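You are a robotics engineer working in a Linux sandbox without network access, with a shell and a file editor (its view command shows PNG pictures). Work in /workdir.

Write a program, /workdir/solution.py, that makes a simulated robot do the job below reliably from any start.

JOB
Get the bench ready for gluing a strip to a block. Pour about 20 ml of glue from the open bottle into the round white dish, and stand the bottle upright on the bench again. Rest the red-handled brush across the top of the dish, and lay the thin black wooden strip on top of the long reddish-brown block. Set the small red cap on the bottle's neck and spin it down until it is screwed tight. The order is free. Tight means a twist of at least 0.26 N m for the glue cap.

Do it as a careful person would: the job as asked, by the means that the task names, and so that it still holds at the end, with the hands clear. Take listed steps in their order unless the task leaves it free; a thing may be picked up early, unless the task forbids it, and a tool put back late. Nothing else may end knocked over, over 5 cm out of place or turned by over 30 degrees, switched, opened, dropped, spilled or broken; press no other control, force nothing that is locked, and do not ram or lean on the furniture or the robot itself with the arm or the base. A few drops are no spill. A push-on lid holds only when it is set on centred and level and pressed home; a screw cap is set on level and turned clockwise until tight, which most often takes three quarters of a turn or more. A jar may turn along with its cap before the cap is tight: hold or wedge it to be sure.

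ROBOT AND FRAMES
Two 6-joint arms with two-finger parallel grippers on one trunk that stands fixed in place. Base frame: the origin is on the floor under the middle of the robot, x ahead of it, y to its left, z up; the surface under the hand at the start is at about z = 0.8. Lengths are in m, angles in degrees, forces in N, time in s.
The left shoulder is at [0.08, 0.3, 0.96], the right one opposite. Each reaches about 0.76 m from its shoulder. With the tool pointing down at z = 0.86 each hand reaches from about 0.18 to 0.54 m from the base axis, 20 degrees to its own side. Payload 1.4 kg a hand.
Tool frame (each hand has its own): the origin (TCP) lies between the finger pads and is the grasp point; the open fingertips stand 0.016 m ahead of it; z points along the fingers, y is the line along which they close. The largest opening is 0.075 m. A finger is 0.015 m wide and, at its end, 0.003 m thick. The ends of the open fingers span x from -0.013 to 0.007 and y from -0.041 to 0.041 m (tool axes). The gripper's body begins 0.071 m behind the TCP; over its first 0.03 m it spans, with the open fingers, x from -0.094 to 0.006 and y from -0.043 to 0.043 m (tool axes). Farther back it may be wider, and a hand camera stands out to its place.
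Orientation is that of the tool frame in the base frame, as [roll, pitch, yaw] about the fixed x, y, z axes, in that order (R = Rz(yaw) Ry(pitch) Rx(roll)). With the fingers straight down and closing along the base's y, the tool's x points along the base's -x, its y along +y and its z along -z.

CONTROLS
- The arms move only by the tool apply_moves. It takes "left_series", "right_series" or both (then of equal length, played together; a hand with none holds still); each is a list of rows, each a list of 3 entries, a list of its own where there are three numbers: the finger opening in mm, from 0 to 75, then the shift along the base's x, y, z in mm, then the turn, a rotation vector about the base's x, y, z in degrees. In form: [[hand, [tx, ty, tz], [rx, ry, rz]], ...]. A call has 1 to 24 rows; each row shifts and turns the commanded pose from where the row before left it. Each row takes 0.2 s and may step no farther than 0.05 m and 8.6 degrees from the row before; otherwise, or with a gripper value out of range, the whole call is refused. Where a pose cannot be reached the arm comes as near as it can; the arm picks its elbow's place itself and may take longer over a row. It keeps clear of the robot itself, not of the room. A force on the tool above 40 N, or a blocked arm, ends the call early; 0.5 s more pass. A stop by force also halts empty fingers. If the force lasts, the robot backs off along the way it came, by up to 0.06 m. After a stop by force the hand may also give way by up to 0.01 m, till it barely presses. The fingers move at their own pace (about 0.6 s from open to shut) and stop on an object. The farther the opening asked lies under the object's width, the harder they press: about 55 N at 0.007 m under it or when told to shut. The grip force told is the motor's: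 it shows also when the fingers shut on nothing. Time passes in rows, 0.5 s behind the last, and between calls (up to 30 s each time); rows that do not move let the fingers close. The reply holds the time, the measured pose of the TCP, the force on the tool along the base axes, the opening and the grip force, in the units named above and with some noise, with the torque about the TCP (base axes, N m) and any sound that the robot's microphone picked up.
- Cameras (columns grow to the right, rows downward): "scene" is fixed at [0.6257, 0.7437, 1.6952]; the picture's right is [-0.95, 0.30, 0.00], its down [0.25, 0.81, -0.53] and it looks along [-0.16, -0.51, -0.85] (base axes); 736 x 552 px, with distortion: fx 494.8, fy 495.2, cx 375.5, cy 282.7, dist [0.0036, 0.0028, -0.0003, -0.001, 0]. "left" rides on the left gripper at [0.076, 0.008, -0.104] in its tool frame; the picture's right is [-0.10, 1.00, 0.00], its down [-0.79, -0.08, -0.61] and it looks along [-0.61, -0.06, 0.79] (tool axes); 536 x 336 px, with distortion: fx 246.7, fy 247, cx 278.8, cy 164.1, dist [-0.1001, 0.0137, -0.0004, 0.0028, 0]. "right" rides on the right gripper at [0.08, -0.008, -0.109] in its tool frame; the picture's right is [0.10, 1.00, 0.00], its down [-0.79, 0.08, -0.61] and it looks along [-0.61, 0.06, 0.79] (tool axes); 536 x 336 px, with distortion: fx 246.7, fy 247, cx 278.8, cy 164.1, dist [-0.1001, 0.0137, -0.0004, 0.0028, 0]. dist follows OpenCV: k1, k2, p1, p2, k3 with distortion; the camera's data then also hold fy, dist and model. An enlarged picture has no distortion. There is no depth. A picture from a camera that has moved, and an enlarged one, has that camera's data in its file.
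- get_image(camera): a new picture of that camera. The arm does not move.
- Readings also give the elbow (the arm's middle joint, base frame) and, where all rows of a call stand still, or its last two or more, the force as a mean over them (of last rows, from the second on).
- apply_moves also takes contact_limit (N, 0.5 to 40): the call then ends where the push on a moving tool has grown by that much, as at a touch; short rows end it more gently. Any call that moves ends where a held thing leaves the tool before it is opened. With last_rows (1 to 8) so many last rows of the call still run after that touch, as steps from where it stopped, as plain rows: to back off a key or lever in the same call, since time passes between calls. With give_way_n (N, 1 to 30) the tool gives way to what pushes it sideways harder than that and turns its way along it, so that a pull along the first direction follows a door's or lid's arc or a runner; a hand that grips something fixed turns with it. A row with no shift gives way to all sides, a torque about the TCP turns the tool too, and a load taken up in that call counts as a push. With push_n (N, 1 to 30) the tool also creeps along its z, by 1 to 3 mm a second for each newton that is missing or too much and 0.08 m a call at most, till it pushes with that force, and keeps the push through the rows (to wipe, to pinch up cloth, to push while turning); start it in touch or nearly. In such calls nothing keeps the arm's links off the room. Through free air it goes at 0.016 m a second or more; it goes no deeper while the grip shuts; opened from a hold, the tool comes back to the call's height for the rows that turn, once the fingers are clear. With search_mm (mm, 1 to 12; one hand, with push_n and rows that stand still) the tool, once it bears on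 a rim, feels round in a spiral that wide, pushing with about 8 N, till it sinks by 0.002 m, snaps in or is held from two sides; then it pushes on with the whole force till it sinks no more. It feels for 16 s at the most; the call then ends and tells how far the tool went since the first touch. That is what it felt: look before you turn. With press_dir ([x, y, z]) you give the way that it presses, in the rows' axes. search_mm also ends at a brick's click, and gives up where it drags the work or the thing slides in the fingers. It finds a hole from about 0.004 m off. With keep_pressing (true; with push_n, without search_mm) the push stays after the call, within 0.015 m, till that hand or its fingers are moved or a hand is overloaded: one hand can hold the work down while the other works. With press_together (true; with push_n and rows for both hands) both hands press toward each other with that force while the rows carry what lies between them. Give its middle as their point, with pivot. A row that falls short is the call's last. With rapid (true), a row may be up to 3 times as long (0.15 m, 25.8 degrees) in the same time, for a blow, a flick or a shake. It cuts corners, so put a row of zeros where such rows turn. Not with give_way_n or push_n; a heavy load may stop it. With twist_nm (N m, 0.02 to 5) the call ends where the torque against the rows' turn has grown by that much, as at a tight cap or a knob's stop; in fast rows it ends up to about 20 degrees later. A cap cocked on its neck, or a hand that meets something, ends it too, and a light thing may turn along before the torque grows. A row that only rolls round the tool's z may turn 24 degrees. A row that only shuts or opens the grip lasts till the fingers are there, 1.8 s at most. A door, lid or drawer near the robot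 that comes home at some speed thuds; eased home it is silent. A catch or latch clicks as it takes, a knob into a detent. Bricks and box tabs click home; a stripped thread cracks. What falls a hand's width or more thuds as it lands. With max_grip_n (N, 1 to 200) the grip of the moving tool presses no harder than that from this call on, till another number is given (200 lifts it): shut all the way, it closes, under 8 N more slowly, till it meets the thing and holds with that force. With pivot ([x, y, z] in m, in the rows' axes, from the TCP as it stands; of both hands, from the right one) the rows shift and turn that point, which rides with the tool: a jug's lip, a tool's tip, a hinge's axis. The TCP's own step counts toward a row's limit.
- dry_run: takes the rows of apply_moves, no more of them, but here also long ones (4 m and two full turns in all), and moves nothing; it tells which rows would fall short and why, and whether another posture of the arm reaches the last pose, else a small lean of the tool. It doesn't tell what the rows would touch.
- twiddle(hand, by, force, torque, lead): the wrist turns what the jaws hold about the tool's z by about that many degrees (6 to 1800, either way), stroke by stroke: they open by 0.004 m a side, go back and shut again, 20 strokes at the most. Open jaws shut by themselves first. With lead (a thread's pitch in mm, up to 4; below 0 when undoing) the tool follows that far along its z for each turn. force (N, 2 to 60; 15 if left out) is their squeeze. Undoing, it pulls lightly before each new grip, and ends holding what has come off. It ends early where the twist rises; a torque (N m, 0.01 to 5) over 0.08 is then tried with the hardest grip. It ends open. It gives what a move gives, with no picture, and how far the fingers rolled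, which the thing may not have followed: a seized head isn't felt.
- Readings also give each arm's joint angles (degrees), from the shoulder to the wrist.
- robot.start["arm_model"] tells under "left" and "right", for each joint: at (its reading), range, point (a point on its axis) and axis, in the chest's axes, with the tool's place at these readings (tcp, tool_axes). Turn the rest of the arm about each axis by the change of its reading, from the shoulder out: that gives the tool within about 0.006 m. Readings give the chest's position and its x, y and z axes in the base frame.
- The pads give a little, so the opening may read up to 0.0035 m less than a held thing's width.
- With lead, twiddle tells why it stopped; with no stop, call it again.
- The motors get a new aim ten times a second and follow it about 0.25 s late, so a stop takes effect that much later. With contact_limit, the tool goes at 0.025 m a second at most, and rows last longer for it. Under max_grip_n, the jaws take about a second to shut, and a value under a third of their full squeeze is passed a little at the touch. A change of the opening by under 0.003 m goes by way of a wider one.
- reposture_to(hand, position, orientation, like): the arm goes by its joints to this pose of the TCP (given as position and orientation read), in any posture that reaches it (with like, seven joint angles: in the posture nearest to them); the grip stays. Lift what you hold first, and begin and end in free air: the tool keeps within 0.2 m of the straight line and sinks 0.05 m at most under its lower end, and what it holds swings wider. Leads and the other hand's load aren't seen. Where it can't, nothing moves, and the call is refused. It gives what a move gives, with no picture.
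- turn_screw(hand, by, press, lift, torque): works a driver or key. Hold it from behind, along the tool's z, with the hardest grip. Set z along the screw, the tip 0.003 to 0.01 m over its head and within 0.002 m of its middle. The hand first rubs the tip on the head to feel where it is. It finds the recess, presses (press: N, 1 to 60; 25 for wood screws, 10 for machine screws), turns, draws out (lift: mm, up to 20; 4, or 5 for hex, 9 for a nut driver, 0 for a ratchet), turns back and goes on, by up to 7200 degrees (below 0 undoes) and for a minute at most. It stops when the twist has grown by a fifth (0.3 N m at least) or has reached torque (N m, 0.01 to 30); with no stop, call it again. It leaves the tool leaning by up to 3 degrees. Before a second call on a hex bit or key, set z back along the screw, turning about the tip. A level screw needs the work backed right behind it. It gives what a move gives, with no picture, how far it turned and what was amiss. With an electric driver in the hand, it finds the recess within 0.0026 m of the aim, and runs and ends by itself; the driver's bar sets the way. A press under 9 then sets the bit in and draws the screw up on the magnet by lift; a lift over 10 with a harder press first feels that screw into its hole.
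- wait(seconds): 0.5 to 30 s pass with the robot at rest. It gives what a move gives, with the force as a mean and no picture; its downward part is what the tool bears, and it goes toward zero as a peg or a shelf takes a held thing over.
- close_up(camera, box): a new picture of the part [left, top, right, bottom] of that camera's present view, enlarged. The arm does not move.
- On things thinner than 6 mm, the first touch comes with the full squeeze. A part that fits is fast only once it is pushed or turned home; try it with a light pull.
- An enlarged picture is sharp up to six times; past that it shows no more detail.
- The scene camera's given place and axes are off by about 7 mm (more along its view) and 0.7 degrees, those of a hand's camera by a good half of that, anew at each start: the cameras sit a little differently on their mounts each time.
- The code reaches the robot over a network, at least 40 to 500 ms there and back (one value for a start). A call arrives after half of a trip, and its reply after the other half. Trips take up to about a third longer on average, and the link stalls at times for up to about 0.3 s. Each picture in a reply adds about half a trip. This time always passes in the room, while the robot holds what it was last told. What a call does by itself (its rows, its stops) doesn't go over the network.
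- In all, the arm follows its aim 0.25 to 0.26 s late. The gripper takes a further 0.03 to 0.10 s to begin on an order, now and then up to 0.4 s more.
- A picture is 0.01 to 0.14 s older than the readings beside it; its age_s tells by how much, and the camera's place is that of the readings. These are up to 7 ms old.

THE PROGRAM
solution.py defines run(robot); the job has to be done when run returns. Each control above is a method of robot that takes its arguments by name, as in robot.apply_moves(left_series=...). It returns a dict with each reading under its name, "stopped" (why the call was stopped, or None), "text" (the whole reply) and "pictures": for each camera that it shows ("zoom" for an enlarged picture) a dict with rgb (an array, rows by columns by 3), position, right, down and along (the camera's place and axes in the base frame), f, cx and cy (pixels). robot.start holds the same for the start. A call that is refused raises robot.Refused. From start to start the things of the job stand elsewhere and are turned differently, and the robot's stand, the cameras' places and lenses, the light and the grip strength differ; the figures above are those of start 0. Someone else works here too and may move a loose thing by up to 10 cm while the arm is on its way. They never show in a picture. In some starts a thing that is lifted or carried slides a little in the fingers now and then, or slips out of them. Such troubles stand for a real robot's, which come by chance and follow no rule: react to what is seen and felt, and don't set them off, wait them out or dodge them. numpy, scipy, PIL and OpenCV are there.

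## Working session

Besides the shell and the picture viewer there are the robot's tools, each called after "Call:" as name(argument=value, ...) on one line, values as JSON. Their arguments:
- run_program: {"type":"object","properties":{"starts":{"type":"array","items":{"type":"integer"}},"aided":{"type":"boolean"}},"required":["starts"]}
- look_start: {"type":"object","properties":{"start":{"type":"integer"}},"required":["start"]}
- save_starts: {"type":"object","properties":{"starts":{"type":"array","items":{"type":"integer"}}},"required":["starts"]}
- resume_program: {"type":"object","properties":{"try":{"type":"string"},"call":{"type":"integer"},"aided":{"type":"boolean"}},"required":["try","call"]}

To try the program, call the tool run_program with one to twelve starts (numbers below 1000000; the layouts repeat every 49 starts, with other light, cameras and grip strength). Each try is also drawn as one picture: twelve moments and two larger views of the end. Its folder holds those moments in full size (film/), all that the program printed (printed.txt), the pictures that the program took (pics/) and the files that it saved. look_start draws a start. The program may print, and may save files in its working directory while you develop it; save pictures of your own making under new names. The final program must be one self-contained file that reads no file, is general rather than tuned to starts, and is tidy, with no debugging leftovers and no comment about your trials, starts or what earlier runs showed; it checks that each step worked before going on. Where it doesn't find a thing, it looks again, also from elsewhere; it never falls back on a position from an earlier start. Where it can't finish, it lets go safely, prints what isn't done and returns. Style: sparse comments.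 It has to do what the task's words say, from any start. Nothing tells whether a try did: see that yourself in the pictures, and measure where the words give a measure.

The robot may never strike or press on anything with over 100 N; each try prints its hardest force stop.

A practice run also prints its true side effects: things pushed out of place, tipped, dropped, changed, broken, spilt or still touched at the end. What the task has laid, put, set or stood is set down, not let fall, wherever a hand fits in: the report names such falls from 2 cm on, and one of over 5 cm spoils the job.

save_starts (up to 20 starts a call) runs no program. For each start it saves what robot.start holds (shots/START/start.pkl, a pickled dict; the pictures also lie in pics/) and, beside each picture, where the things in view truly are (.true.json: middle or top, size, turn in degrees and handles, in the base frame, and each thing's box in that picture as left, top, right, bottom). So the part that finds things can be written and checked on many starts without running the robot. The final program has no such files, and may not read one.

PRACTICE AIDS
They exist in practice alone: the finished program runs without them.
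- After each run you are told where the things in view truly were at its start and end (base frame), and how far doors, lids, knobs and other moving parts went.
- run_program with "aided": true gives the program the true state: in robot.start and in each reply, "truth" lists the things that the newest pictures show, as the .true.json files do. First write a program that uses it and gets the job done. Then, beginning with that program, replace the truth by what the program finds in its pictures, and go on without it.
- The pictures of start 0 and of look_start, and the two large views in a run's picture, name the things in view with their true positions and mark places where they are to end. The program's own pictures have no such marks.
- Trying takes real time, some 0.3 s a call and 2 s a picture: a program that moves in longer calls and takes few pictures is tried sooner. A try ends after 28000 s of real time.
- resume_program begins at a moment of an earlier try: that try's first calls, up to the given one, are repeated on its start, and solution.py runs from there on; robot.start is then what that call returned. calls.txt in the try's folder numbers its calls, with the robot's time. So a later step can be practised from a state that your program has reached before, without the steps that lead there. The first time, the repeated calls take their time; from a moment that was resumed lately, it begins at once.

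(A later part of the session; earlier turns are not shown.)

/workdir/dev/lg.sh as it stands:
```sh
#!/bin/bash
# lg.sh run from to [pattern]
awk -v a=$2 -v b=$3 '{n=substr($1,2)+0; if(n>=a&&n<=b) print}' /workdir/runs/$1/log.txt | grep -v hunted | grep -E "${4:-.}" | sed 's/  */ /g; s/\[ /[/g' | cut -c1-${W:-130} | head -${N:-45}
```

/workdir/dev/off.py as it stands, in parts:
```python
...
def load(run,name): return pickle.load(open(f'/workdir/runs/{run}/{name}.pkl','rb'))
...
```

```bash
cd /workdir; cat src/e_rig.py src/c_body.py
```

```text
# ---------------------------------------------------------------- moving

PARK = np.array([15, -45, 118, 55, 0, 0]) * DEG
SURVEY = np.array([[6, 11, 105, 30, 20, -92], [2, 23, 77, 74, -2, -61], [-17, 19, 84, 60, -26, -17],
                   [-10, 25, 74, 61, 14, 29], [-18, 25, 75, 73, -14, 60]]) * DEG


def mirrored(hand, q):
    return q * np.array([SIDE[hand], 1, 1, 1, SIDE[hand], SIDE[hand]])


def joint_path(a, b):
    return np.linspace(a, b, int(abs(b - a).max() / (1.5 * DEG)) + 2)


def pace(hand, path, speed):
    """Postures one row apart, in runs short enough for one call that each ease in and out."""
    T = fk(hand, path)
    distance, angle = gap(T[:-1], T[1:])
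    cost = np.max([distance / 0.034, angle / (6 * DEG), abs(np.diff(path, axis=0)).max(1) / (7 * DEG)], 0)
    at = np.r_[0, np.cumsum(cost / speed + 1e-9)]
    calls = int(at[-1] / 20) + 1
    count = int(np.ceil(at[-1] / calls + 0.7))
    share = np.cumsum([min(k + 1, count - k, 2) for k in range(count)], dtype=float)
    return [np.array([np.interp((k + share / share[-1]) * at[-1] / calls, at, joint) for joint in path.T]).T
            for k in range(calls)]


class Arm:
    """One arm: its readings, what has been learnt about their errors, and what it holds."""

    def __init__(self, hand, start):
        self.hand = hand
        self.offset, self.base, self.drift = np.zeros(6), np.zeros(3), np.eye(4)
        self.sag, self.empty_sag = np.zeros(6), np.zeros(6)
        self.aim = read_pose(start, hand)
        self.mount = inv(self.aim) @ camera_pose(start["pictures"][hand])
        self.opening = 0.075
        self.held = self.hold = self.first_hold = self.hold_bias = None
        self.update(start)

    def update(self, reply):
        self.reading = read_joints(reply, self.hand)
        self.width = reply[self.hand + "_gripper_width"]
        self.moment = np.array(reply[self.hand + "_moment"])
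        self.follow()

    def follow(self):
        if self.held:
            self.held.T = self.T @ self.hold

    @property
    def q(self):
        return self.reading + self.offset

    @property
    def T(self):
        return self.tool(self.q)

    def tool(self, q):
        return shifted(fk(self.hand, q), self.base) @ self.drift

    def posture(self, T):
        return ik(self.hand, shifted(T @ inv(self.drift), -self.base))

    def line(self, A, B):
        distance, angle = gap(A, B)
        return self.posture(blend(A, B, np.linspace(0, 1, int(max(distance / 0.008, angle / (2 * DEG))) + 2)))

    def levelled(self, q):
        """The nearest posture with the wrist in the same place in which the load leans by less than 50 degrees."""
        T = self.tool(q)
        wrist = carry(T, -TOOL)[0]
        R = spin(box(*[np.arange(-900, 901, 100)] * 2, [0])) @ T[:3, :3]
        near = self.posture(pose(R, wrist + R @ TOOL))
        good = (lean(R @ self.hold[:3, :3]) < 50 * DEG) & (slack(near) > 2 * DEG)
        return near[np.argmin(np.linalg.norm(near - q, axis=1) + 9 * ~good)]

    def friction(self, q):
        reach = np.linalg.norm((links(self.hand, q)[3] - arm_base(self.hand))[:2])
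        return np.array([0.15, np.interp(reach, [0.36, 0.52], [0.45, 0.8]), 0.33, 0.2, 0.26, 0.16]) * DEG

    def row(self, T):
        shift, twist = T[:3, 3] - self.aim[:3, 3], rotvec(T[:3, :3] @ self.aim[:3, :3].T)
        share = 1 / max(1, np.linalg.norm(shift) / 0.049, np.linalg.norm(twist) / (8.5 * DEG))
        self.aim = pose(spin(twist * share) @ self.aim[:3, :3], self.aim[:3, 3] + shift * share)
        return [self.opening * 1000, (shift * share * 1000).tolist(), (twist * share / DEG).tolist()]

    def rows(self, postures):
        """Rows through the postures; each joint is led a little to overcome its friction."""
        last, way, rows = self.q, np.zeros(6), []
        for q in postures:
            way, last = np.clip(way + (q - last) / (0.12 * DEG), -1, 1), q
            rows.append(self.row(fk(self.hand, q - self.offset + self.sag + self.friction(q) * way)))
        return rows

    def learn(self, wanted):
        short = wanted - self.q
        self.sag = np.clip(self.sag + short - 0.5 * np.clip(short, -0.4 * DEG, 0.4 * DEG), -5 * DEG, 5 * DEG)

    def lose_aim(self):
        self.aim = fk(self.hand, self.reading + self.sag)

    def still(self, count):
        return [[self.opening * 1000, [0, 0, 0], [0, 0, 0]] for _ in range(count)]

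    def spheres(self, q=None, opening=None):
        q = self.q if q is None else q
        hand = gripper_spheres(max(self.width, self.opening) if opening is None else opening, self.mount[:3, 3])
        centres, radii = link_spheres(self.hand, q)
        return np.concatenate([carry(self.tool(q), hand[:, :3]), centres + self.base], -2), np.r_[hand[:, 3], radii]


class Rig:
    """Both arms in the room: free space, routes and moves."""

    def __init__(self, robot):
        self.robot = robot
        self.arms = {hand: Arm(hand, robot.start) for hand in SIDE}
        self.things = make_things()
        self.low = self.high = None
        self.random = np.random.default_rng(0)

    def other(self, arm):
        return self.arms["left" if arm.hand == "right" else "right"]

    def call(self, name, **arguments):
        reply = getattr(self.robot, name)(**arguments)
        for arm in self.arms.values():
            arm.update(reply)
        return reply

    def play(self, paths, speed=1.0, rest=0, touching=False):
        """Follow one path of postures for each arm."""
        runs = {arm: pace(arm.hand, path, speed) for arm, path in paths.items()}
        for k in range(max(map(len, runs.values()))):
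            rows = {arm: arm.rows(run[k]) for arm, run in runs.items() if k < len(run)}
            count = min(max(map(len, rows.values())) + rest * all(k + 1 >= len(run) for run in runs.values()), 24)
            stopped = self.call("apply_moves", **{
                arm.hand + "_series": series + arm.still(count - len(series)) for arm, series in rows.items()})["stopped"]
            for arm in rows:
                if stopped:
                    arm.lose_aim()
                elif not touching:
                    arm.learn(runs[arm][k][-1])
            if stopped:
                raise Trouble(f"a move was stopped: {stopped}")

    def slide(self, arm, T, speed=0.6, rest=0, touching=False):
        path = arm.line(arm.T, T)
        if slack(path).min() < min(slack(arm.q), 0) - 2 * DEG:
            raise Trouble("a straight move leaves the arm's reach")
        self.play({arm: path}, speed, rest, touching)

    def settle(self, arm, T, within=0.0015, tries=5):
        for _ in range(tries):
            distance, angle = gap(arm.T, T)
            if distance < within and angle < within * 10:
                break
            self.slide(arm, T, 0.5, rest=1)

    def fingers(self, arm, opening, **options):
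        arm.opening = opening
        return self.call("apply_moves", **{arm.hand + "_series": arm.still(2)}, **options)

    def clearance(self, arm, q, opening=None, load=None, ignore=(), partner=True):
        """Room above the bench and room to everything else, for each posture.

        Fingertips and load are meant to come near the bench and count as 5 mm higher.
        """
        centres, radii = arm.spheres(q, opening)
        allowance = 0.005 * (np.arange(len(radii)) < 24)
        thing, hold = load or (arm.held, arm.hold)
        if thing:
            skin = thing.skin[::len(thing.skin) // 60 + 1]
            centres = np.concatenate([centres, carry(arm.tool(q) @ hold, skin)], 1)
            radii, allowance = np.r_[radii, np.zeros(len(skin))], np.r_[allowance, np.full(len(skin), 0.005)]
        x, y, z = np.moveaxis(centres, -1, 0)
        walls = np.minimum(self.high[0] - x, np.maximum(y - self.low[1] + 0.04, z - 1.08) - 0.01)
        body = np.minimum(np.maximum(np.maximum(x - 0.16, abs(y) - 0.42), z - 0.9), np.hypot(x + 0.06, y) - 0.06)
        room = np.minimum(walls, np.where(radii > 0.044, 1, body)) - radii
        sizes = np.broadcast_to(radii, room.shape)
        low = np.nonzero(z - radii < BENCH + 0.17)
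        points = centres[low]
        for other in self.things.values():
            if other.T is not None and other is not thing and other not in ignore:
                near = (abs(points - other.place) < other.size.max() + 0.06).all(1)
                where = low[0][near], low[1][near]
                room[where] = np.minimum(room[where], other.distance(points[near]) - sizes[where])
        if partner is not False:
            theirs, their_radii = self.other(arm).spheres(partner if np.ndim(partner) else None)
            near = np.nonzero(((centres > theirs.min(0) - 0.13) & (centres < theirs.max(0) + 0.13)).all(-1))
            if len(near[0]):
                apart = (cdist(centres[near], theirs) - their_radii).min(1)
                room[near] = np.minimum(room[near], apart - sizes[near] - 0.004)
        return (z - radii + allowance).min(1) - BENCH, np.minimum(room.min(1), 0.05)

    def passable(self, arm, path, margin, ignore=()):
        if slack(path).min() < min(1.5 * DEG, slack(path[0]), slack(path[-1])) - 0.5 * DEG:
            return False
        T = arm.tool(path)
        if arm.held and arm.held.name == "bottle":
            tilt = lean(T @ arm.hold)
            if tilt.max() > max(tilt[0], tilt[-1], 56 * DEG) + 2 * DEG:
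                return False
        distance, angle = gap(T[:-1], T[1:])
        run = np.r_[0, np.cumsum(distance + 0.05 * angle)]
        for room, need in zip(self.clearance(arm, path, ignore=ignore), (0.02, margin)):
            if (room < np.minimum(need, np.minimum(room[0] + 0.15 * run, room[-1] + 0.15 * (run[-1] - run))) - 0.002).any():
                return False
        return True

    def routes(self, arm, goal):
        """Paths to a posture, the short and low ones first."""
        start = arm.q
        A, B = arm.tool(start), arm.tool(goal)
        yield joint_path(start, goal)
        yield arm.line(A, B)
        for height, back in [(0.85, 0), (0.875, 0), (0.91, 0), (0.91, 0.05), (0.96, 0), (0.96, 0.06), (1.02, 0.04)]:
            ends = []
            for T in (A, B):
                inward = unit((arm_base(arm.hand) - T[:3, 3]) * [1, 1, 0])
                ends.append(arm.line(T, shifted(T, UP * max(height - T[2, 3], 0) + back * inward)))
            yield np.vstack([ends[0], joint_path(ends[0][-1], ends[1][-1]), ends[1][::-1]])
            yield np.vstack([ends[0], arm.line(arm.tool(ends[0][-1]), arm.tool(ends[1][-1])), ends[1][::-1]])
            if arm.held and arm.held.name == "bottle":
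                stops = [ends[0][-1], *map(arm.levelled, np.linspace(ends[0][-1], ends[1][-1], 5)[1:-1]), ends[1][-1]]
                yield np.vstack([ends[0], *map(joint_path, stops, stops[1:]), ends[1][::-1]])
        for k in range(200):
            vias = []
            for T in (A, B):
                R = rz(self.random.normal(0, 0.3)) @ T[:3, :3]
                vias.append(arm.posture(pose(R, T[:3, 3] + self.random.normal([-0.03, 0, 0.06], 0.03 + k / 4000))))
            if self.random.random() < 0.3:
                vias.insert(1, mirrored(arm.hand, SURVEY[2] + self.random.normal(0, 0.25, 6)))
            if slack(np.array(vias)).min() > 2 * DEG:
                stops = [start] + vias + [goal]
                yield np.vstack(list(map(joint_path, stops, stops[1:])))

    def travel(self, arm, goal, speed=1.0, rest=1, ignore=()):
        """Go to a pose or a posture by a free route."""
        goal = arm.posture(goal) if goal.shape == (4, 4) else goal
        for margin in (0.022, 0.008):
            for path in self.routes(arm, goal):
                if self.passable(arm, path, margin, ignore):
                    return self.play({arm: path}, speed if margin > 0.01 else min(speed, 0.5), rest)
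        raise Trouble(f"no free route for the {arm.hand} arm")

    def park(self, arm):
        goal = mirrored(arm.hand, PARK)
        if abs(arm.q - goal).max() > 8 * DEG:
            self.travel(arm, goal, rest=0)
            arm.drift = np.eye(4)


# ---------------------------------------------------------------- the robot's shape

# Slices of a finger: z, far edge in x, thickness. Its near edge is at x = 0.007.
FINGER = np.array([[16, -7, 3], [8, -15, 4.5], [0, -23, 6], [-8, -31, 8.5], [-19, -42, 13], [-32, -56, 19],
                   [-46, -94, 25], [-64, -94, 25]]) / 1000
TIP = np.array([0.0065, 0.0017, 0.0157])


def box(x, y, z):
    return np.stack(mesh(x, y, z), -1) / 1000


def gripper_parts(opening):
    """Convex pieces of the hand in the tool frame."""
    parts = [box([-94, 4], [-46, 46], [-88, -64]), box([-76, -12], [-31, 31], [-200, -88]),
             box([-94, 7], [-opening * 500 - 25, opening * 500 + 25], [-72, -57])]
    for side in (1, -1):
        slices = [[[x, side * (opening / 2 + y), z] for x in (0.007, far) for y in (0, thick)] for z, far, thick in FINGER]
        parts += [np.array(a + b) for a, b in zip(slices, slices[1:])]
    return parts


def gripper_spheres(opening, lens):
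    """Rows of centre and radius that cover the hand and its camera, the fingertips first."""
    spheres = []
    for z, far, thick in FINGER:
        count = int((0.007 - far) / (0.007 + 0.2 * (0.016 - z))) + 2
        spheres += [[x, side * (opening / 2 + y), z, 0] for side in (1, -1) for x in np.linspace(far, 0.007, count)
                    for y in ((0, thick) if z < 0.01 else (thick / 2,))]
    spheres += [[x, y, -0.076, 0.012] for x in (-0.08, -0.055, -0.03, -0.006) for y in (-0.036, -0.012, 0.012, 0.036)]
    spheres += [[-0.044, 0, z, 0.031] for z in (-0.105, -0.13, -0.155, -0.178)] + [[-0.082, 0, -0.1, 0.018]]
    spheres += [[x, 0, -0.12, 0.011] for x in (0.0, 0.02, 0.04, 0.06)]
    return np.array(spheres + [[*(lens + [0.007, 0, -0.009]), 0.019]])


def link_spheres(hand, q):
    """Centres (per posture) and radii that cover the arm from the wrist to the shoulder."""
    shoulder, elbow, pitch, centre, W, _ = links(hand, q)
    motor = -W[..., 0]
    spheres = [(centre + 0.05 * motor, 0.035), (centre + 0.066 * motor, 0.035), ((centre + pitch) / 2, 0.036), (pitch, 0.042)]
    spheres += [(elbow + t * (pitch - elbow), 0.046) for t in (0, 0.2, 0.4, 0.6, 0.8)]
    spheres += [(shoulder + t * (elbow - shoulder), 0.045) for t in (0.66, 0.33)]
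    return np.stack([centre for centre, _ in spheres], -2), [radius for _, radius in spheres]


def find_fingertips(views, expected):
    """Pixels of the two open fingertips: what stays dark while the cork passes behind."""
    warm = []
    for view in views:
        level = view.rgb[..., 0].astype(np.float32) - view.rgb[..., 2]
        cork = view.colour("cork")
        around = cv2.GaussianBlur(level * cork, (0, 0), 12) / (cv2.GaussianBlur(cork, (0, 0), 12) + 0.01)
        near = cv2.GaussianBlur(cork, (0, 0), 12) > 0.15
        warm.append(np.where(near, np.clip(level / np.maximum(around, 15), 0, 1), np.nan).astype(np.float32))
    warm = np.sort(np.nan_to_num(warm), 0)[-2 if len(views) > 2 else -1:].mean(0)
    tips = []
    for u, v in np.round(expected).astype(int):
        patch = cv2.resize(warm[v - 30:v + 45, u - 35:u + 35], None, fx=4, fy=4, interpolation=cv2.INTER_CUBIC)
        count, labels, stats, _ = cv2.connectedComponentsWithStats((patch < 0.5).astype(np.uint8))
        if count < 2:
            return None
        rows, columns = np.nonzero(labels == 1 + np.argmax(stats[1:, 4]))
        top = rows <= rows.min() + 5
        if rows.min() == 0 or np.ptp(columns[top]) > 40:
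            return None
        tips.append([u - 35 + (columns[top].mean() - 1.5) / 4, v - 30 + (rows.min() - 2) / 4])
    return np.array(tips)
```

```bash
cd /workdir; cat src/b_view.py; cat dev/tools.py dev/xc.py dev/x18.py
```

```text
# ---------------------------------------------------------------- pictures

def ramp(x, zero, one):
    return np.clip((x - zero) / (one - zero), 0, 1)


def sample(image, uv):
    flat = np.asarray(uv, np.float32).reshape(-1, 2)
    count = len(flat)
    flat = np.vstack([flat, np.zeros((-count % 512 or 512, 2), np.float32)]).reshape(-1, 512, 2)
    out = cv2.remap(image, flat, None, cv2.INTER_LINEAR, borderMode=cv2.BORDER_REPLICATE)
    return out.reshape((-1,) + image.shape[2:])[:count].reshape(uv.shape[:-1] + image.shape[2:])


def fill(shape, polygons):
    mask = np.zeros(shape, np.uint8)
    for polygon in polygons:
        points = np.clip(polygon, -2e4, 2e4).astype(np.float32)
        cv2.fillConvexPoly(mask, np.round(cv2.convexHull(points) * 8).astype(np.int32), 1, shift=3)
    return mask


def grow(mask, pixels):
    size = 2 * abs(int(pixels)) + 1
    kernel = cv2.getStructuringElement(cv2.MORPH_ELLIPSE, (size, size))
    return (cv2.dilate if pixels > 0 else cv2.erode)(mask.astype(np.uint8), kernel) > 0


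def camera_pose(picture):
    u, _, vt = np.linalg.svd(np.array([picture["right"], picture["down"], picture["along"]], float).T)
    return pose(u @ vt, picture["position"])


class View:
    """A picture with its lens and the best estimate of where it was taken."""

    def __init__(self, picture, T, cork=None):
        self.rgb = np.asarray(picture["rgb"])
        self.shape = self.rgb.shape[:2]
        self.f = np.array([picture["f"], picture.get("fy", picture["f"])], float)
        self.c = np.array([picture["cx"], picture["cy"]], float) - 0.5
        self.dist = np.array(picture.get("dist", np.zeros(5)), float)
        self.T = T
        self.hidden = np.zeros(self.shape, bool)
        self.located = False
        smooth = cv2.GaussianBlur(self.rgb.astype(np.float32), (0, 0), 0.8) + 4
        self.tone = np.dstack([np.log(smooth[..., 0] / smooth[..., 1]), np.log(smooth[..., 1] / smooth[..., 2]),
                               np.log(smooth.mean(-1))])
        self.cork = self.cork_tone() if cork is None else cork
        self.maps = {}

    def cork_tone(self):
        tone = self.tone[::3, ::3].reshape(-1, 3)
        tone = tone[(tone[:, 0] > 0.05) & (tone[:, 0] < 0.5) & (tone[:, 1] > 0.24) & (tone[:, 1] < 0.7)]
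        return np.median(tone, 0) if len(tone) > 300 else np.array([0.27, 0.41, 4.6], np.float32)

    def colour(self, name):
        """How much each pixel looks like a material, judged against the cork."""
        if name not in self.maps:
            self.maps[name] = COLOURS[name](*np.moveaxis(self.tone - self.cork, -1, 0)).astype(np.float32)
        return self.maps[name]

    def contrast(self):
        """The picture with its differences in hue from the cork raised above those in light."""
        if "contrast" not in self.maps:
            cork = unit(np.exp([self.cork[0], 0, -self.cork[1]]))
            self.maps["contrast"] = (self.rgb @ (4 * np.eye(3) - 3 * np.outer(cork, cork))).astype(np.float32)
        return self.maps["contrast"]

    def without(self, mask):
        view = copy.copy(self)
        view.hidden = self.hidden | mask
        return view

    def project(self, points):
        local = (np.asarray(points) - self.T[:3, 3]) @ self.T[:3, :3]
        depth = np.maximum(local[..., 2], 1e-3)
        x, y = local[..., 0] / depth, local[..., 1] / depth
        if self.dist.any():
            k1, k2, p1, p2, k3 = self.dist
            r2 = np.minimum(x * x + y * y, 3.0)
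            k = 1 + r2 * (k1 + r2 * (k2 + r2 * k3))
            u, v = np.clip(x, -2, 2), np.clip(y, -2, 2)
            x, y = x * k + 2 * p1 * u * v + p2 * (r2 + 2 * u * u), y * k + p1 * (r2 + 2 * v * v) + 2 * p2 * u * v
        return np.stack([x, y], -1) * self.f + self.c

    def rays(self, uv):
        xy = (np.asarray(uv, float).reshape(-1, 1, 2) - self.c) / self.f
        if self.dist.any():
            xy = cv2.undistortPoints(xy, np.eye(3), self.dist)
        return np.c_[xy[:, 0], np.ones(len(xy))]

    def inside(self, uv, border=1):
        return ((uv >= border) & (uv <= np.array(self.shape[::-1]) - 1 - border)).all(-1)

    def shows(self, uv, border=1):
        pixel = np.clip(np.round(uv), 0, np.array(self.shape[::-1]) - 1).astype(int)
        return self.inside(uv, border) & ~self.hidden[pixel[..., 1], pixel[..., 0]]

    def depth(self, points):
        return (points - self.T[:3, 3]) @ self.T[:3, 2]

    def scale(self, point):
        """Pixels per metre at a point."""
        return self.f[0] / max(self.depth(point), 0.03)

    def frame(self, points):
        """A box in the picture's shape that holds the points, enlarged six times at most."""
        uv, size = self.project(points), np.array(self.shape[::-1])
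        half = size * np.clip((np.ptp(uv, axis=0) / size).max(), 1 / 6, 1) / 2
        middle = np.clip((uv.min(0) + uv.max(0)) / 2, half, size - half)
        return np.r_[middle - half, middle + half].round().astype(int).tolist()


def on_plane(T, rays, z=BENCH):
    d = rays @ T[:3, :3].T
    return T[:3, 3] + d * ((z - T[2, 3]) / np.minimum(d[:, 2], -1e-3))[:, None]


COLOURS = {
    "cork": lambda a, b, l: ramp(abs(a), 0.13, 0.07) * ramp(b, -0.22, -0.12) * ramp(b, 0.3, 0.2),
    "red": lambda a, b, l: ramp(a, 0.16, 0.36) * ramp(b, -0.05, -0.14),
    "maroon": lambda a, b, l: ramp(a, -0.17, -0.07) * ramp(a, 0.45, 0.32) * ramp(b, -0.2, -0.3),
    "ebony": lambda a, b, l: ramp(a, -0.04, -0.13) * ramp(b, -0.14, -0.26) * ramp(l, 1.1, 0.6),
    "shade": lambda a, b, l: ramp(l, -0.7, -1.1),
    "black": lambda a, b, l: ramp(a, -0.02, -0.1) * ramp(b, -0.08, -0.18) * ramp(l, -0.1, -0.5),
    "grey": lambda a, b, l: ramp(a, -0.06, -0.15) * ramp(a, -0.5, -0.42) * ramp(b, -0.12, -0.22),
    "label": lambda a, b, l: ramp(a, -0.035, -0.095),
    "cream": lambda a, b, l: ramp(a, -0.04, -0.1) * ramp(a, -0.36, -0.26) * ramp(b, -0.26, -0.16),
    "neck": lambda *tone: np.maximum(COLOURS["cream"](*tone), COLOURS["red"](*tone)),
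}


class BenchMap:
    """The cork's grain seen from above, a millimetre to a cell."""
    ORIGIN, CELL, SHAPE = np.array([0.1, -0.8]), 0.001, (900, 1720)
    HALF = 17

    def __init__(self):
        self.grain = np.zeros(self.SHAPE, np.float32)
        self.known = np.zeros(self.SHAPE, bool)

    def flatten(self, view, reach):
        height, width = view.shape
        u, v = mesh(np.linspace(0, width - 1, 12), np.linspace(0, height - 1, 12))
        seen = on_plane(view.T, view.rays(np.c_[u, v]))[:, :2]
        seen = np.clip(seen, view.T[:2, 3] - reach, view.T[:2, 3] + reach)
        low = np.clip((seen.min(0) - self.ORIGIN) / self.CELL, 0, np.array(self.SHAPE) - 60).astype(int)
        high = np.clip((seen.max(0) - self.ORIGIN) / self.CELL, low + 60, self.SHAPE).astype(int)
        i, j = np.mgrid[low[0]:high[0], low[1]:high[1]]
        points = np.dstack([self.ORIGIN[0] + i * self.CELL, self.ORIGIN[1] + j * self.CELL, np.full(i.shape, BENCH)])
        uv = view.project(points).astype(np.float32)
        away = points - view.T[:3, 3]
        distance = np.linalg.norm(away, axis=-1)
        good = view.inside(uv) & (distance < reach) & (-away[..., 2] > 0.24 * distance)
        cork = cv2.GaussianBlur(view.colour("cork") * ~view.hidden, (0, 0), 1)
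        weight = grow(good & (cv2.remap(cork, uv, None, cv2.INTER_LINEAR) > 0.6), -3).astype(np.float32)
        fine = max(view.scale(points[good].mean(0)) * self.CELL if good.any() else 1, 0.6)
        light = cv2.GaussianBlur(np.log(view.rgb.sum(-1, dtype=np.float32) + 10), (0, 0), 0.5 * fine)
        light = cv2.remap(light, uv, None, cv2.INTER_LINEAR)

        def mean(image, sigma):
            return cv2.GaussianBlur(image * weight, (0, 0), sigma) / (cv2.GaussianBlur(weight, (0, 0), sigma) + 1e-3)
        grain = mean(light, 1) - mean(light, 5)
        return low, grain / (np.sqrt(mean(grain * grain, 7)) + 2e-3) * weight, weight > 0

    def add(self, view, reach):
        (i, j), grain, good = self.flatten(view, reach)
        area = np.s_[i:i + grain.shape[0], j:j + grain.shape[1]]
        fresh = good & ~self.known[area]
        self.grain[area][fresh] = grain[fresh]
        self.known[area] |= good

    def match(self, view, search):
        """Rays of the view and the map's points that show the same grain."""
        low, grain, good = self.flatten(view, 0.5)
        h, far = self.HALF, self.HALF + search
        cover = cv2.blur(good.astype(np.float32), (2 * h + 1, 2 * h + 1), borderType=cv2.BORDER_CONSTANT)
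        stride = int(np.clip(np.sqrt((cover > 0.8).sum() / 90), 9, 40))
        pairs = []
        for i, j in np.argwhere(cover[::stride, ::stride] > 0.8) * stride:
            m, n = low + (i, j)
            if min(i, j) < h or i + h >= good.shape[0] or j + h >= good.shape[1]:
                continue
            if min(m, n) < far or m + far >= self.SHAPE[0] or n + far >= self.SHAPE[1]:
                continue
            c = cv2.matchTemplate(self.grain[m - far:m + far + 1, n - far:n + far + 1] + 1e-2,
                                  grain[i - h:i + h + 1, j - h:j + h + 1], cv2.TM_CCORR_NORMED)
            _, peak, _, (x, y) = cv2.minMaxLoc(c)
            if peak > 0.5 and 0 < x < 2 * search and 0 < y < 2 * search:
                dy = 0.5 * (c[y - 1, x] - c[y + 1, x]) / min(c[y - 1, x] - 2 * peak + c[y + 1, x], -1e-6)
                dx = 0.5 * (c[y, x - 1] - c[y, x + 1]) / min(c[y, x - 1] - 2 * peak + c[y, x + 1], -1e-6)
                pairs.append([m, n, m + y + dy - search, n + x + dx - search])
        if len(pairs) < 10:
            return None
        here, there = (self.ORIGIN + np.array(pairs).reshape(-1, 2, 2) * self.CELL).transpose(1, 0, 2)
        inliers = cv2.findHomography(here, there, cv2.RANSAC, 0.0025 if search > 8 else 0.001, maxIters=4000)[1]
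        if inliers is None or inliers.sum() < max(10, 0.3 * len(here)):
            return None
        keep = inliers[:, 0] > 0
        here, there = (np.c_[p[keep], np.full(keep.sum(), BENCH)] for p in (here, there))
        rays = (here - view.T[:3, 3]) @ view.T[:3, :3]
        return rays / rays[:, 2:], there

    def locate(self, view, search):
        """Correct the view's pose; returns the matches, or None and leaves it as it was."""
        guess = view.T
        trust = np.repeat([0.2 / (search * self.CELL), 0.07 / (search * self.CELL)], 3)
        for radius in (search, 5) if search < 20 else (search, 8, 4):
            found = self.match(view, radius)
            if found is None:
                view.T = guess
                return None
            rays, points = found
            fit = least_squares(lambda x: np.r_[(on_plane(guess @ nudge(x), rays) - points)[:, :2].ravel() * 1e3,
                                                x * trust * 10], np.zeros(6), x_scale=0.01, loss="soft_l1", f_scale=0.5)
            view.T = guess @ nudge(fit.x)
        view.located = True
        return found



import pickle, time, os
np.set_printoptions(precision=2,suppress=True,linewidth=200)
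NM={'glue bottle':'bottle','glue dish':'dish','glue brush':'brush','ebony strip':'strip','mahogany block':'block','glue cap':'cap','felt buffing block':'felt'}
class Tap:
    def __init__(s,robot,count=0):
        s.r=robot; s.start=robot.start; s.Refused=robot.Refused; s.count=count; s.truth={}; s.log=[]; s.t=0; s.wall={}; s.note(robot.start)
    def note(s,r):
        s.t=r.get('time_s',s.t)
        for t in r.get('truth',[]) or []:
            s.truth[NM.get(t['name'],t['name'])]=t
    def __getattr__(s,name):
        def f(**k):
            w=time.time(); t=s.t; r=getattr(s.r,name)(**k); s.count+=1; s.note(r); s.last=r; a=s.wall.setdefault(name,[0,0,0]); a[0]+=1; a[1]+=time.time()-w; a[2]+=s.t-t
            s.log.append((name,k,{a:b for a,b in r.items() if a!='pictures'}))
            if r.get('stopped'): print('STOP',s.count,name,r['stopped'])
            return r
        return f
    def pose(s,n):
        t=s.truth[n]; return standing(t['centre'][0],t['centre'][1],t['yaw']*DEG,t['foot_top_z'][0])
def use_truth(rig,names=None):
    for n,th in rig.things.items():
        if n in rig.robot.truth and (names is None or n in names): th.T=rig.robot.pose(n)
    b=rig.robot.truth.get('cork-faced assembly bench')
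    if b: rig.low=np.array(b['top'][:2])-[.29,.62]; rig.high=np.array(b['top'][:2])+[.29,.62]
def save_state(rig,eyes,name,job=None,quiet=False):
    d=dict(count=rig.robot.count,truth=rig.robot.truth,low=rig.low,high=rig.high,
      arms={h:{k:(v.name if isinstance(v,Thing) else v) for k,v in vars(a).items()} for h,a in rig.arms.items()},
      things={n:{k:(v.name if isinstance(v,Thing) else v) for k,v in vars(t).items() if k not in('parts','probes','seed','fence','skin','ring','size')} for n,t in rig.things.items()},
      grain=eyes.map.grain.astype(np.float16),known=eyes.map.known,scene_error=eyes.scene_error,oT=eyes.overview.T,start=rig.robot.start,axes=eyes.axes,job={k:v for k,v in vars(job).items() if isinstance(v,(int,float,bool,str,set,list,np.ndarray,np.bool_))} if job else {})
    pickle.dump(d,open(f'state_{name}.pkl','wb')); quiet or print('state',name,'call',rig.robot.count,'t',rig.robot.t)
def load_state(robot,path):
    d=pickle.load(open(path,'rb')); tap=Tap(robot,d['count']); tap.truth={**d['truth'],**tap.truth}; tap.start=d['start']
    rig=Rig(tap); eyes=Eyes(rig); rig.low,rig.high=(d['low'],d['high']) if 'low' in d else (np.array([d['wall']-.58,d['edge']]),np.array([d['wall'],d['edge']+1.24]))
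    for n,t in d['things'].items(): vars(rig.things[n]).update(t); rig.things[n].support=rig.things.get(t.get('support'))
    for h,a in d['arms'].items():
        vars(rig.arms[h]).update(a); rig.arms[h].held=rig.things[a['held']] if a['held'] else None
    eyes.map.grain=d['grain'].astype(np.float32); eyes.map.known=d['known']; eyes.scene_error=d['scene_error']; eyes.overview.T=d['oT']; eyes.calibrated=True; eyes.axes=d.get('axes',{}); rig.saved=d.get('job',{})
    return rig,eyes
def keep(name,**k):
    pickle.dump({a:(dict(rgb=v.rgb,f=v.f,c=v.c,dist=v.dist,T=v.T,cork=v.cork,hidden=np.packbits(v.hidden)) if isinstance(v,View) else v) for a,v in k.items()},open(name+'.pkl','wb'))
def pour_poses(lip,psi,sigma,theta):
    R=rz(psi)@ry(theta); return pose(R@rz(sigma),lip-(R@np.array([.011,0,.114])))
def ring(T,r,z): return carry(T,lathe((r,z[0]),(r,z[1])))
def extra(r): return [l for l in r['text'].split('\n') if not l.startswith(('left_','right_','chest','time_s','left joints','right joints'))]
def err(rig,th,T=None):
    T=th.T if T is None else T; t=rig.robot.truth.get(th.name)
    if t is None or T is None: return '?'
    d=(carry(T,th.size*UP/2)[0]-t['centre'])*1000; a='' if th.round else f" {((heading(T)-t['yaw']*DEG+th.symmetry/2)%th.symmetry-th.symmetry/2)/DEG:.0f}d"
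    return f"{d.round(1)}{a} lean {lean(T)/DEG:.0f}/{t.get('tilt')}"
def spy(cls,name,after):
    f=getattr(cls,name)
    def g(s,*a,**k):
        r=f(s,*a,**k); after(s,r,*a,**k); return r
    setattr(cls,name,g)
def say(rig,*a):
    print(f'[{rig.robot.count} {rig.robot.t:.0f}s]',*a,file=open('log.txt','a'))
    if a[0] in ('TROUBLE','DONE'): print(f'[{rig.robot.count}]',*a)
def spies():
    def conf(s,r,th,views):
        if r and (r[1]<.5 or r[2]<.4 or r[3]>(.45 if th.name in('bottle','felt') else .1) or gap(r[0],th.T)[0]>.006):
            say(s.rig,'  confirm',th.name,f'{r[1]:.2f} {r[2]:.2f} bare {r[3]:.2f}',err(s.rig,th,r[0]),'was',err(s.rig,th))
            if r[1]+r[2]<.7 or r[3]>(.5 if th.name in('bottle','felt') else .15): keep(f'c{s.rig.robot.count}_{th.name}',v=s.screened(views[0],th),T=th.T,fit=r[0],truth=s.rig.robot.truth.get(th.name))
    spy(Eyes,'confirm',conf)
    spy(Eyes,'look',lambda s,r,arm: s.calibrated and not r.located and say(s.rig,'  not located'))
    spy(Eyes,'seek',lambda s,r,th,*a,**k: s.rig.robot.t>34 and say(s.rig,'  seek',th.name,r,err(s.rig,th)))
    def hold(s,r,arm,view,guess):
        d=inv(guess)@r[0]; say(s.rig,'  hold',arm.held.name,f'{r[1]:.2f}','change',(d[:3,3]*1000).round(1),(rotvec(d[:3,:3])/DEG).round(),'belief',err(s.rig,arm.held,arm.T@arm.hold),'w',arm.width); keep(f'h{s.rig.robot.count}_{arm.held.name}',v=view,T=arm.T@guess,fit=arm.T@r[0],tool=arm.T)
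    spy(Eyes,'in_hand',hold)
    spy(Hands,'rake',lambda s,r,th: say(s.rig,'pulled',th.name,th.place,err(s.rig,th)))
    spy(Hands,'grasp',lambda s,r,arm,th,g: say(s.rig,'grasp',arm.hand,th.name,f'tilt {np.arccos(np.clip(-g[2,2],-1,1))/DEG*-np.sign(g[2,0]):.0f} x {g[0,3]*1000:.0f}',r,err(s.rig,th),'w',arm.width,'drift',(arm.drift[:3,3]*1000).round(1)))
    spy(Hands,'lower',lambda s,r,arm,T: say(s.rig,'lowered',((arm.T-T)[:3,3]*1000).round(1),arm.held and err(s.rig,arm.held)))
    spy(Hands,'release',lambda s,r,arm,*a: say(s.rig,'released',arm.hand))
    hunt=Eyes.hunt
    def h(s,th):
        if not th.known: hunt(s,th); say(s.rig,'hunted',th.name,err(s.rig,th))
    Eyes.hunt=h
def attempt(rig,f):
    try: f(); say(rig,'DONE',f.__name__); return True
    except Trouble as e: say(rig,'TROUBLE',f.__name__,e)
def capsetup(robot,path):
    global rig,eyes,tap,job,H,L,R,b,c,at,rep,pic
    spies(); rig,eyes=load_state(robot,path); tap=rig.robot; job=Job(rig,eyes); H=job.hands
    L,R=rig.arms['left'],rig.arms['right']; b,c=job.bottle,job.cap
    def at(a,h): return b.T@pose(rz(a),h*UP)@inv(L.hold)
    def rep(tag,look=True):
        r=tap.last
        if look: eyes.look(L)
        tb,tc=tap.truth['bottle'],tap.truth['cap']; T=L.T@L.hold
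        print(tag,tap.count,((T[:3,3]-b.place)*1000).round(1),round(heading(T)/DEG),'F',r.get('left_mean force',r['left_ft_force']),'M',r['left_moment'],'w',L.width,'cap',tc['centre'],tc['yaw'],tc['tilt'],'b',tb['centre'],tb['yaw'],tb['tilt'],extra(r)[:3] if r.get('stopped') or 'ound' in r['text'] else '')
    def pic(n):
        v=eyes.look(L); keep(n,v=v,z=eyes.zoom(L,v,np.vstack([ring(b.T,30,(70,114)),ring(c.T,16,(0,24))])),b=b.T,c=c.T)
def jac(hand,q):
    T=fk(hand,q); D=fk(hand,q+1e-5*np.eye(6))
    return np.c_[D[:,:3,3]-T[:3,3],rotvec(D[:,:3,:3]@T[:3,:3].T)]/1e-5
def more_spies():
    def glue(s,r,dish,view):
        b=s.rig.things['bottle']; say(s.rig,'  glue',f'{r:.1f} tilt {lean(b.T)/DEG:.1f}',err(s.rig,b)); keep('glue',z=view,d=dish.T,b=b.T)
    spy(Eyes,'glue_in',glue)
    spy(Eyes,'steer_by',lambda s,r,arm,th: say(s.rig,'  steer',r,(arm.drift[:3,3]*1000).round(1),'cap',[s.rig.robot.truth.get('cap',{}).get(k) for k in('yaw','tilt','foot_top_z')],'bottle yaw',s.rig.robot.truth.get('bottle',{}).get('yaw')))
    for name in ('lay_strip','pour','set_cap','tighten','rest_brush'):
        def wrapit(name,f):
            def g(s):
                save_state(s.rig,s.eyes,f'{s.rig.robot.count}_{name}',s,quiet=True); say(s.rig,'BEGIN',name)
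                try: f(s)
                except Trouble as e: say(s.rig,'FAILED',name,e); raise
                say(s.rig,'END',name)
            g.__name__=name; return g
        setattr(Job,name,wrapit(name,getattr(Job,name)))
    play=Rig.play
    def p(s,paths,speed=1.,rest=0,touching=False):
        play(s,paths,speed,rest,touching)
        if touching and speed==.4 and rest==2:
            t=list(paths)[0]; say(s,'  twist',round((t.moment[2]-s.other(t).moment[2])/2,2),t.moment[2],'w',t.width)
    Rig.play=p
def verdict(job,lacks):
    say(job.rig,'LACKS',lacks); print('lacks',lacks,'poured',round(job.poured,1),'cpu',round(time.process_time()),'wall',round(sum(v[1] for v in job.rig.robot.wall.values())))
def resume_job(robot,path):
    spies(); more_spies(); rig,eyes=load_state(robot,path); job=Job(rig,eyes); vars(job).update(rig.saved); return job
def run(robot):
    spies(); more_spies(); tap=Tap(robot); rig=Rig(tap); eyes=Eyes(rig); job=Job(rig,eyes)
    eyes.survey(); say(rig,'survey',' | '.join(n+' '+err(rig,t) for n,t in rig.things.items()))
    verdict(job,job.work())
```

```bash
cd /workdir; ls runs | tail -5; N=70 W=170 dev/lg.sh 041_start0 112 160; echo; N=60 W=170 dev/lg.sh 041_start1 109 300 'BEGIN|END|hold|grasp|lowered|released|steer|confirm|seek'
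```

```text
040_start1
041_start0
041_start1
041_start14
041_start5
[112 170s] seek strip True [1.8 0.3 0.5] 1d lean 0/0
[112 170s] released left
[112 170s] END pour
[112 170s] BEGIN set_cap
[125 188s] hold cap 1.00 change [0.2 0.2 -0.4] [0. 0. 0.] belief [1.7 0.2 0. ] lean 0/0 w 0.0276
[125 188s] grasp left cap tilt 0 x 0 True [1.7 0.2 0. ] lean 0/0 w 0.0276 drift [-1.3 -2. -0.9]
[127 191s] hold cap 0.75 change [0. -0. -0.1] [-0. 0. 0.] belief [1.8 0.2 -0.5] lean 0/0 w 0.0271
[129 196s] hold cap 0.89 change [-0.1 -0.1 0. ] [-0. 0. 0.] belief [1.3 0.2 -0.4] lean 1/1 w 0.0271
[131 198s] hold cap 0.82 change [-0.8 -0.6 1.4] [1. -1. 0.] belief [1.5 0.2 0.2] lean 1/1 w 0.0271
[143 213s] hold cap 0.86 change [-6.6 -2.3 10.5] [11. 7. -0.] belief [1.3 -1.2 -1.6] lean 2/2 w 0.0271

[109 169s] released right
[109 169s] END pour
[109 169s] BEGIN set_cap
[121 190s] hold cap 0.97 change [1.1 -0.1 -0.7] [0. -0. 0.] belief [1.9 0.5 0. ] lean 0/0 w 0.0273
[121 190s] grasp left cap tilt 30 x -1 True [1.9 0.5 0. ] lean 0/0 w 0.0273 drift [0.5 -1.3 -1. ]
[123 192s] hold cap 0.97 change [0.2 -0.1 -0.2] [-0. -0. 0.] belief [1.8 0.1 -0.1] lean 0/0 w 0.0273
[125 198s] hold cap 0.90 change [0.5 -0.1 0.8] [0. -4. 0.] belief [2.3 -1. -1.9] lean 0/4 w 0.0273
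[125 198s] confirm strip 0.98 0.98 bare 0.14 [0.8 1. 0.5] -0d lean 0/0 was [0.9 1.8 0.5] -0d lean 0/0
[127 202s] hold cap 0.87 change [0.2 0. -0. ] [0. -1. 0.] belief [1.8 -0.8 -0.9] lean 0/0 w 0.0273
[127 202s] confirm strip 0.95 0.99 bare 0.13 [0.8 1. 0.5] -1d lean 0/0 was [0.9 1.8 0.5] -0d lean 0/0
[139 219s] lowered [-1. 0.8 0.5] [2.2 -0.7 -0.5] lean 0/1
[143 223s] confirm strip 0.95 0.97 bare 0.15 [0.8 0.6 0.5] -0d lean 0/0 was [0.9 1.8 0.5] -0d lean 0/0
[143 223s] released left
[143 223s] END set_cap
[143 223s] BEGIN tighten
[156 246s] hold bottle 0.30 change [0.6 0.5 0.4] [0. -0. -0.] belief [0.7 -0.9 0. ] lean 0/0 w 0.0512
[156 246s] grasp left bottle tilt -55 x -0 True [0.7 -0.9 0. ] lean 0/0 w 0.0512 drift [-2.3 -0.4 -0.1]
[160 255s] steer True [3.4 -1.2 -5.8] cap [139.0, 0, [0.896, 0.92]] bottle yaw 89.0
[162 258s] steer True [4.2 -1.6 -5. ] cap [139.0, 0, [0.896, 0.92]] bottle yaw 89.0
[175 286s] steer True [2.6 1.2 -1.3] cap [80.0, 0, [0.896, 0.92]] bottle yaw 90.0
[186 310s] steer True [1.6 1.2 -0.8] cap [19.0, 0, [0.895, 0.919]] bottle yaw 90.0
[198 336s] steer True [0.1 0.8 -1.3] cap [-41.0, 0, [0.894, 0.919]] bottle yaw 89.0
[208 359s] steer True [1.3 1.7 -2. ] cap [-98.0, 0, [0.894, 0.918]] bottle yaw 89.0
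[222 383s] released left
[222 383s] END tighten
[222 383s] BEGIN rest_brush
[233 403s] hold brush 0.93 change [-3.5 0.2 2.6] [-0. 1. -0.] belief [-1.3 -2.8 0. ] 0d lean 0/0 w 0.0245
[233 403s] grasp left brush tilt 15 x 3 True [-1.3 -2.8 0. ] 0d lean 0/0 w 0.0245 drift [3. -2.6 -0.6]
[235 405s] hold brush 0.93 change [-0.4 0.1 -0.1] [-0. -0. 0.] belief [-0.9 -2.8 0.2] 0d lean 0/1 w 0.0245
[237 409s] hold brush 0.93 change [0.1 0. -0.1] [-0. -0. 0.] belief [-1.6 -2.7 -0. ] 0d lean 0/1 w 0.0245
[240 414s] lowered [1.6 0.2 -1.1] [-1.3 -1.8 -1.1] -0d lean 0/0
[244 419s] released left
[252 434s] confirm brush 0.47 0.69 bare 0.01 [-1.9 -2.2 0. ] -1d lean 0/0 was [-1.9 -2.4 0. ] -1d lean 0/0
[257 441s] confirm brush 0.37 0.61 bare 0.01 [-0.7 -1.6 0. ] -1d lean 0/0 was [-1.4 -2.5 0. ] -0d lean 0/0
[257 441s] hold brush 0.48 change [1.2 1.1 -1.5] [0. 1. 0.] belief [-1.4 -2.5 0. ] -0d lean 0/0 w 0.0245
[257 441s] grasp right brush tilt 42 x -2 True [-1.4 -2.5 0. ] -0d lean 0/0 w 0.0245 drift [3.9 -3.5 0.9]
[260 445s] hold brush 0.48 change [-3. -0.1 0.5] [1. 0. 0.] belief [-0.9 -2.3 0.4] -0d lean 0/0 w 0.0246
[263 453s] hold brush 0.57 change [0.2 -0.5 -0.5] [-1. 0. 0.] belief [-5.5 -0.2 0.6] 1d lean 0/0 w 0.0246
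[266 457s] lowered [1.2 1.4 0.9] [-6.1 2.1 -0.1] 1d lean 1/1
[270 461s] released right
[270 461s] END rest_brush
```

```bash
cd /workdir; grep -E "twist|steer" runs/041_start1/log.txt | awk '{ if ($3=="twist") printf "%s ", $4; else print "\n" $0 }' | cut -c1-200; sed -n '112,145p' runs/041_start0/calls.txt | cut -c1-150
```

```text
[160 255s]   steer True [ 3.4 -1.2 -5.8] cap [139.0, 0, [0.896, 0.92]] bottle yaw 89.0

[162 258s]   steer True [ 4.2 -1.6 -5. ] cap [139.0, 0, [0.896, 0.92]] bottle yaw 89.0
0.06 0.06 0.04 0.06 0.03 0.06 
[175 286s]   steer True [ 2.6  1.2 -1.3] cap [80.0, 0, [0.896, 0.92]] bottle yaw 90.0
0.08 0.06 0.03 0.04 0.02 0.03 
[186 310s]   steer True [ 1.6  1.2 -0.8] cap [19.0, 0, [0.895, 0.919]] bottle yaw 90.0
0.04 0.03 0.04 0.05 0.06 0.02 
[198 336s]   steer True [ 0.1  0.8 -1.3] cap [-41.0, 0, [0.894, 0.919]] bottle yaw 89.0
0.06 0.06 0.06 0.04 0.06 0.06 
[208 359s]   steer True [ 1.3  1.7 -2. ] cap [-98.0, 0, [0.894, 0.918]] bottle yaw 89.0
0.14 0.34 0.38 0.45 0.46 0.5 
112 170.8 s close_up
113 172.7 s apply_moves
114 176.0 s apply_moves
115 176.2 s get_image
116 178.7 s apply_moves
117 178.8 s get_image
118 180.8 s apply_moves
119 181.0 s get_image
120 182.8 s apply_moves
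121 183.9 s apply_moves
122 185.0 s apply_moves
123 186.1 s apply_moves
124 188.3 s apply_moves
125 188.5 s get_image
126 190.8 s apply_moves
127 191.0 s get_image
128 195.7 s apply_moves
129 195.8 s get_image
130 198.2 s apply_moves
131 198.4 s get_image
132 200.4 s apply_moves
133 201.6 s apply_moves
134 202.6 s apply_moves
135 203.7 s apply_moves
136 204.8 s apply_moves
137 205.9 s apply_moves
138 206.9 s apply_moves
139 208.2 s apply_moves
140 209.7 s apply_moves
141 211.1 s apply_moves
142 212.8 s apply_moves
143 212.9 s get_image
144 216.7 s apply_moves
145 220.2 s apply_moves
```

```bash
cd /workdir; for s in 0 1 5 14; do echo "== $s"; grep -E "glue " runs/041_start$s/log.txt | head -40 | awk '{printf "%s@%s(%s) ", $4,$6,substr($2,1,length($2)-2)}' | cut -c1-700; echo; grep -E "hold bottle|grasp . *bottle" runs/041_start$s/log.txt | head -7 | sed 's/  */ /g; s/\[ /[/g' | cut -c1-150; done; python - <<'E'
import pickle,sys
sys.path.insert(0,'dev')
import numpy as np
for n in ('109_set_cap','143_tighten'):
    d=pickle.load(open(f'runs/041_start1/state_{n}.pkl','rb'))
    for k in('bottle','cap'): print(n,k,d['things'][k]['T'][:3,3].round(4),d['truth'][k]['centre'],d['truth'][k]['tilt'])
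E
```

```text
== 0
0.0@49.4(118) 0.0@73.6(125) 0.0@76.4(126) 0.0@78.6(128) 0.0@80.5(130) 0.0@82.9(131) 1.4@85.3(133) 5.3@86.3(134) 10.9@87.6(136) 13.0@88.2(137) 15.1@88.4(138) 16.7@89.0(140) 18.3@89.0(141) 19.3@89.3(142) 22.0@68.6(147) 

[57 100s] hold bottle 0.86 change [0.7 -0.2 -0.8] [0. -0. -0.] belief [1.9 -0.3 -0. ] lean 0/0 w 0.0514
[60 104s] hold bottle 0.85 change [-0.2 -0.3 0. ] [-0. 0. 0.] belief [1.8 -0.8 0.2] lean 1/1 w 0.0514
[61 104s] hold bottle 0.87 change [-0.1 0.1 -0.1] [0. 0. -0.] belief [1.7 -0.9 0.3] lean 0/1 w 0.0514
[64 114s] hold bottle 0.95 change [-0.1 0.2 0.3] [-0. 0. 0.] belief [1. 0. 0.1] lean 49/50 w 0.0514
[70 122s] hold bottle 0.99 change [0.1 -0. -0.1] [-0. -0. -0.] belief [1.2 -0.1 -0.2] lean 66/66 w 0.0514
[104 161s] hold bottle 0.87 change [0.1 -0.1 -0.1] [0. -0. 0.] belief [1.3 -0.6 0.4] lean 2/3 w 0.0515
== 1
0.0@47.8(113) 0.0@73.7(120) 0.0@76.4(122) 0.0@78.6(123) 0.0@81.1(125) 0.0@82.9(127) 1.9@85.3(128) 5.3@86.5(130) 8.1@87.7(132) 12.8@88.3(133) 14.6@88.7(135) 17.8@89.7(136) 19.3@89.5(138) 22.0@69.0(142) 

[56 92s] hold bottle 0.81 change [0.1 1.4 0. ] [1. -0. 0.] belief [1. 0.7 0. ] lean 0/0 w 0.0508
[59 96s] hold bottle 0.83 change [-0.1 0.7 0.1] [0. 0. -0.] belief [0.6 1.2 -0.1] lean 0/0 w 0.0508
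[60 96s] hold bottle 0.82 change [0.1 0.4 0.1] [0. -0. -0.] belief [0.5 1.4 0. ] lean 0/0 w 0.0508
[63 106s] hold bottle 0.81 change [-1.1 -0.2 -7.1] [0. 1. -1.] belief [-4. 3.1 4.3] lean 49/48 w 0.0507
[70 117s] hold bottle 0.71 change [-0.9 2.6 0.2] [2. 1. 0.] belief [0.4 0.2 -0.3] lean 65/65 w 0.0507
[103 160s] hold bottle 0.85 change [0.9 0.9 0.4] [1. -1. 0.] belief [0.6 0.8 0.6] lean 2/3 w 0.0507
[156 246s] hold bottle 0.30 change [0.6 0.5 0.4] [0. -0. -0.] belief [0.7 -0.9 0. ] lean 0/0 w 0.0512
== 5
0.0@49.1(136) 0.0@73.9(141) 0.0@76.0(143) 0.0@78.8(144) 0.0@80.8(145) 0.0@83.0(146) 1.4@85.5(148) 2.8@86.5(149) 5.5@87.4(150) 10.3@88.6(152) 12.8@89.4(153) 14.6@90.1(154) 17.8@90.5(155) 19.3@90.4(156) 22.5@68.9(160) 

[54 84s] hold bottle 0.93 change [-1.3 0.1 1. ] [0. 1. -0.] belief [3. -0.1 0. ] lean 0/0 w 0.0507
[58 89s] hold bottle 0.93 change [-0.1 0.1 0. ] [0. -0. -0.] belief [3. 0.3 -0.2] lean 0/0 w 0.0507
[60 93s] hold bottle 0.94 change [-0. -0. 0.] [-0. 0. -0.] belief [2.6 -0.4 -0.3] lean 0/0 w 0.0507
[79 120s] hold bottle 0.75 change [0.6 -1.5 -0.3] [-1. -0. -0.] belief [1. 0.3 -0. ] lean 0/0 w 0.051
[82 124s] hold bottle 0.74 change [-0.2 0.6 -0.2] [0. 0. -0.] belief [1.4 0. -0. ] lean 1/1 w 0.051
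[83 124s] hold bottle 0.74 change [-0.1 0.1 -0. ] [0. 0. -0.] belief [1.4 0.2 -0.1] lean 1/1 w 0.051
[86 132s] hold bottle 0.90 change [0. 0.4 0.1] [0. 0. -0.] belief [1.6 0.1 -0.7] lean 49/49 w 0.051
== 14
0.0@49.5(106) 0.0@73.9(112) 0.0@76.5(113) 0.0@78.2(114) 0.0@80.5(116) 0.0@83.2(117) 2.7@85.4(118) 5.9@86.6(120) 12.4@87.4(121) 13.5@87.7(122) 15.6@88.4(124) 17.8@88.8(125) 18.8@88.4(126) 19.3@88.8(127) 22.0@68.4(131) 

[56 88s] hold bottle 0.85 change [1.3 -0. -0.1] [0. -1. -0.] belief [2.4 -1.1 0. ] lean 0/0 w 0.0506
[60 93s] hold bottle 0.83 change [-0.4 -1.5 0.3] [-1. 0. 0.] belief [2.4 -0.6 -0.2] lean 1/1 w 0.0506
[61 93s] hold bottle 0.84 change [-0.1 0.3 -0. ] [0. 0. 0.] belief [2.1 -1.2 0. ] lean 1/1 w 0.0506
[64 100s] hold bottle 0.98 change [-0.4 1.5 -0.1] [1. 0. 0.] belief [2.8 -1.4 -1.2] lean 49/50 w 0.0506
[70 109s] hold bottle 0.90 change [-0.2 -0.1 -0.2] [0. 0. -0.] belief [2.3 -0.6 -0.9] lean 65/66 w 0.0506
109_set_cap bottle [ 0.4702 -0.0408  0.8   ] [0.469, -0.042, 0.857] 0
109_set_cap cap [0.4697 0.1701 0.8   ] [0.469, 0.17, 0.812] 0
143_tighten bottle [ 0.4712 -0.0425  0.8   ] [0.465, -0.039, 0.857] 0
143_tighten cap [ 0.467  -0.0397  0.896 ] [0.465, -0.039, 0.908] 0
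```

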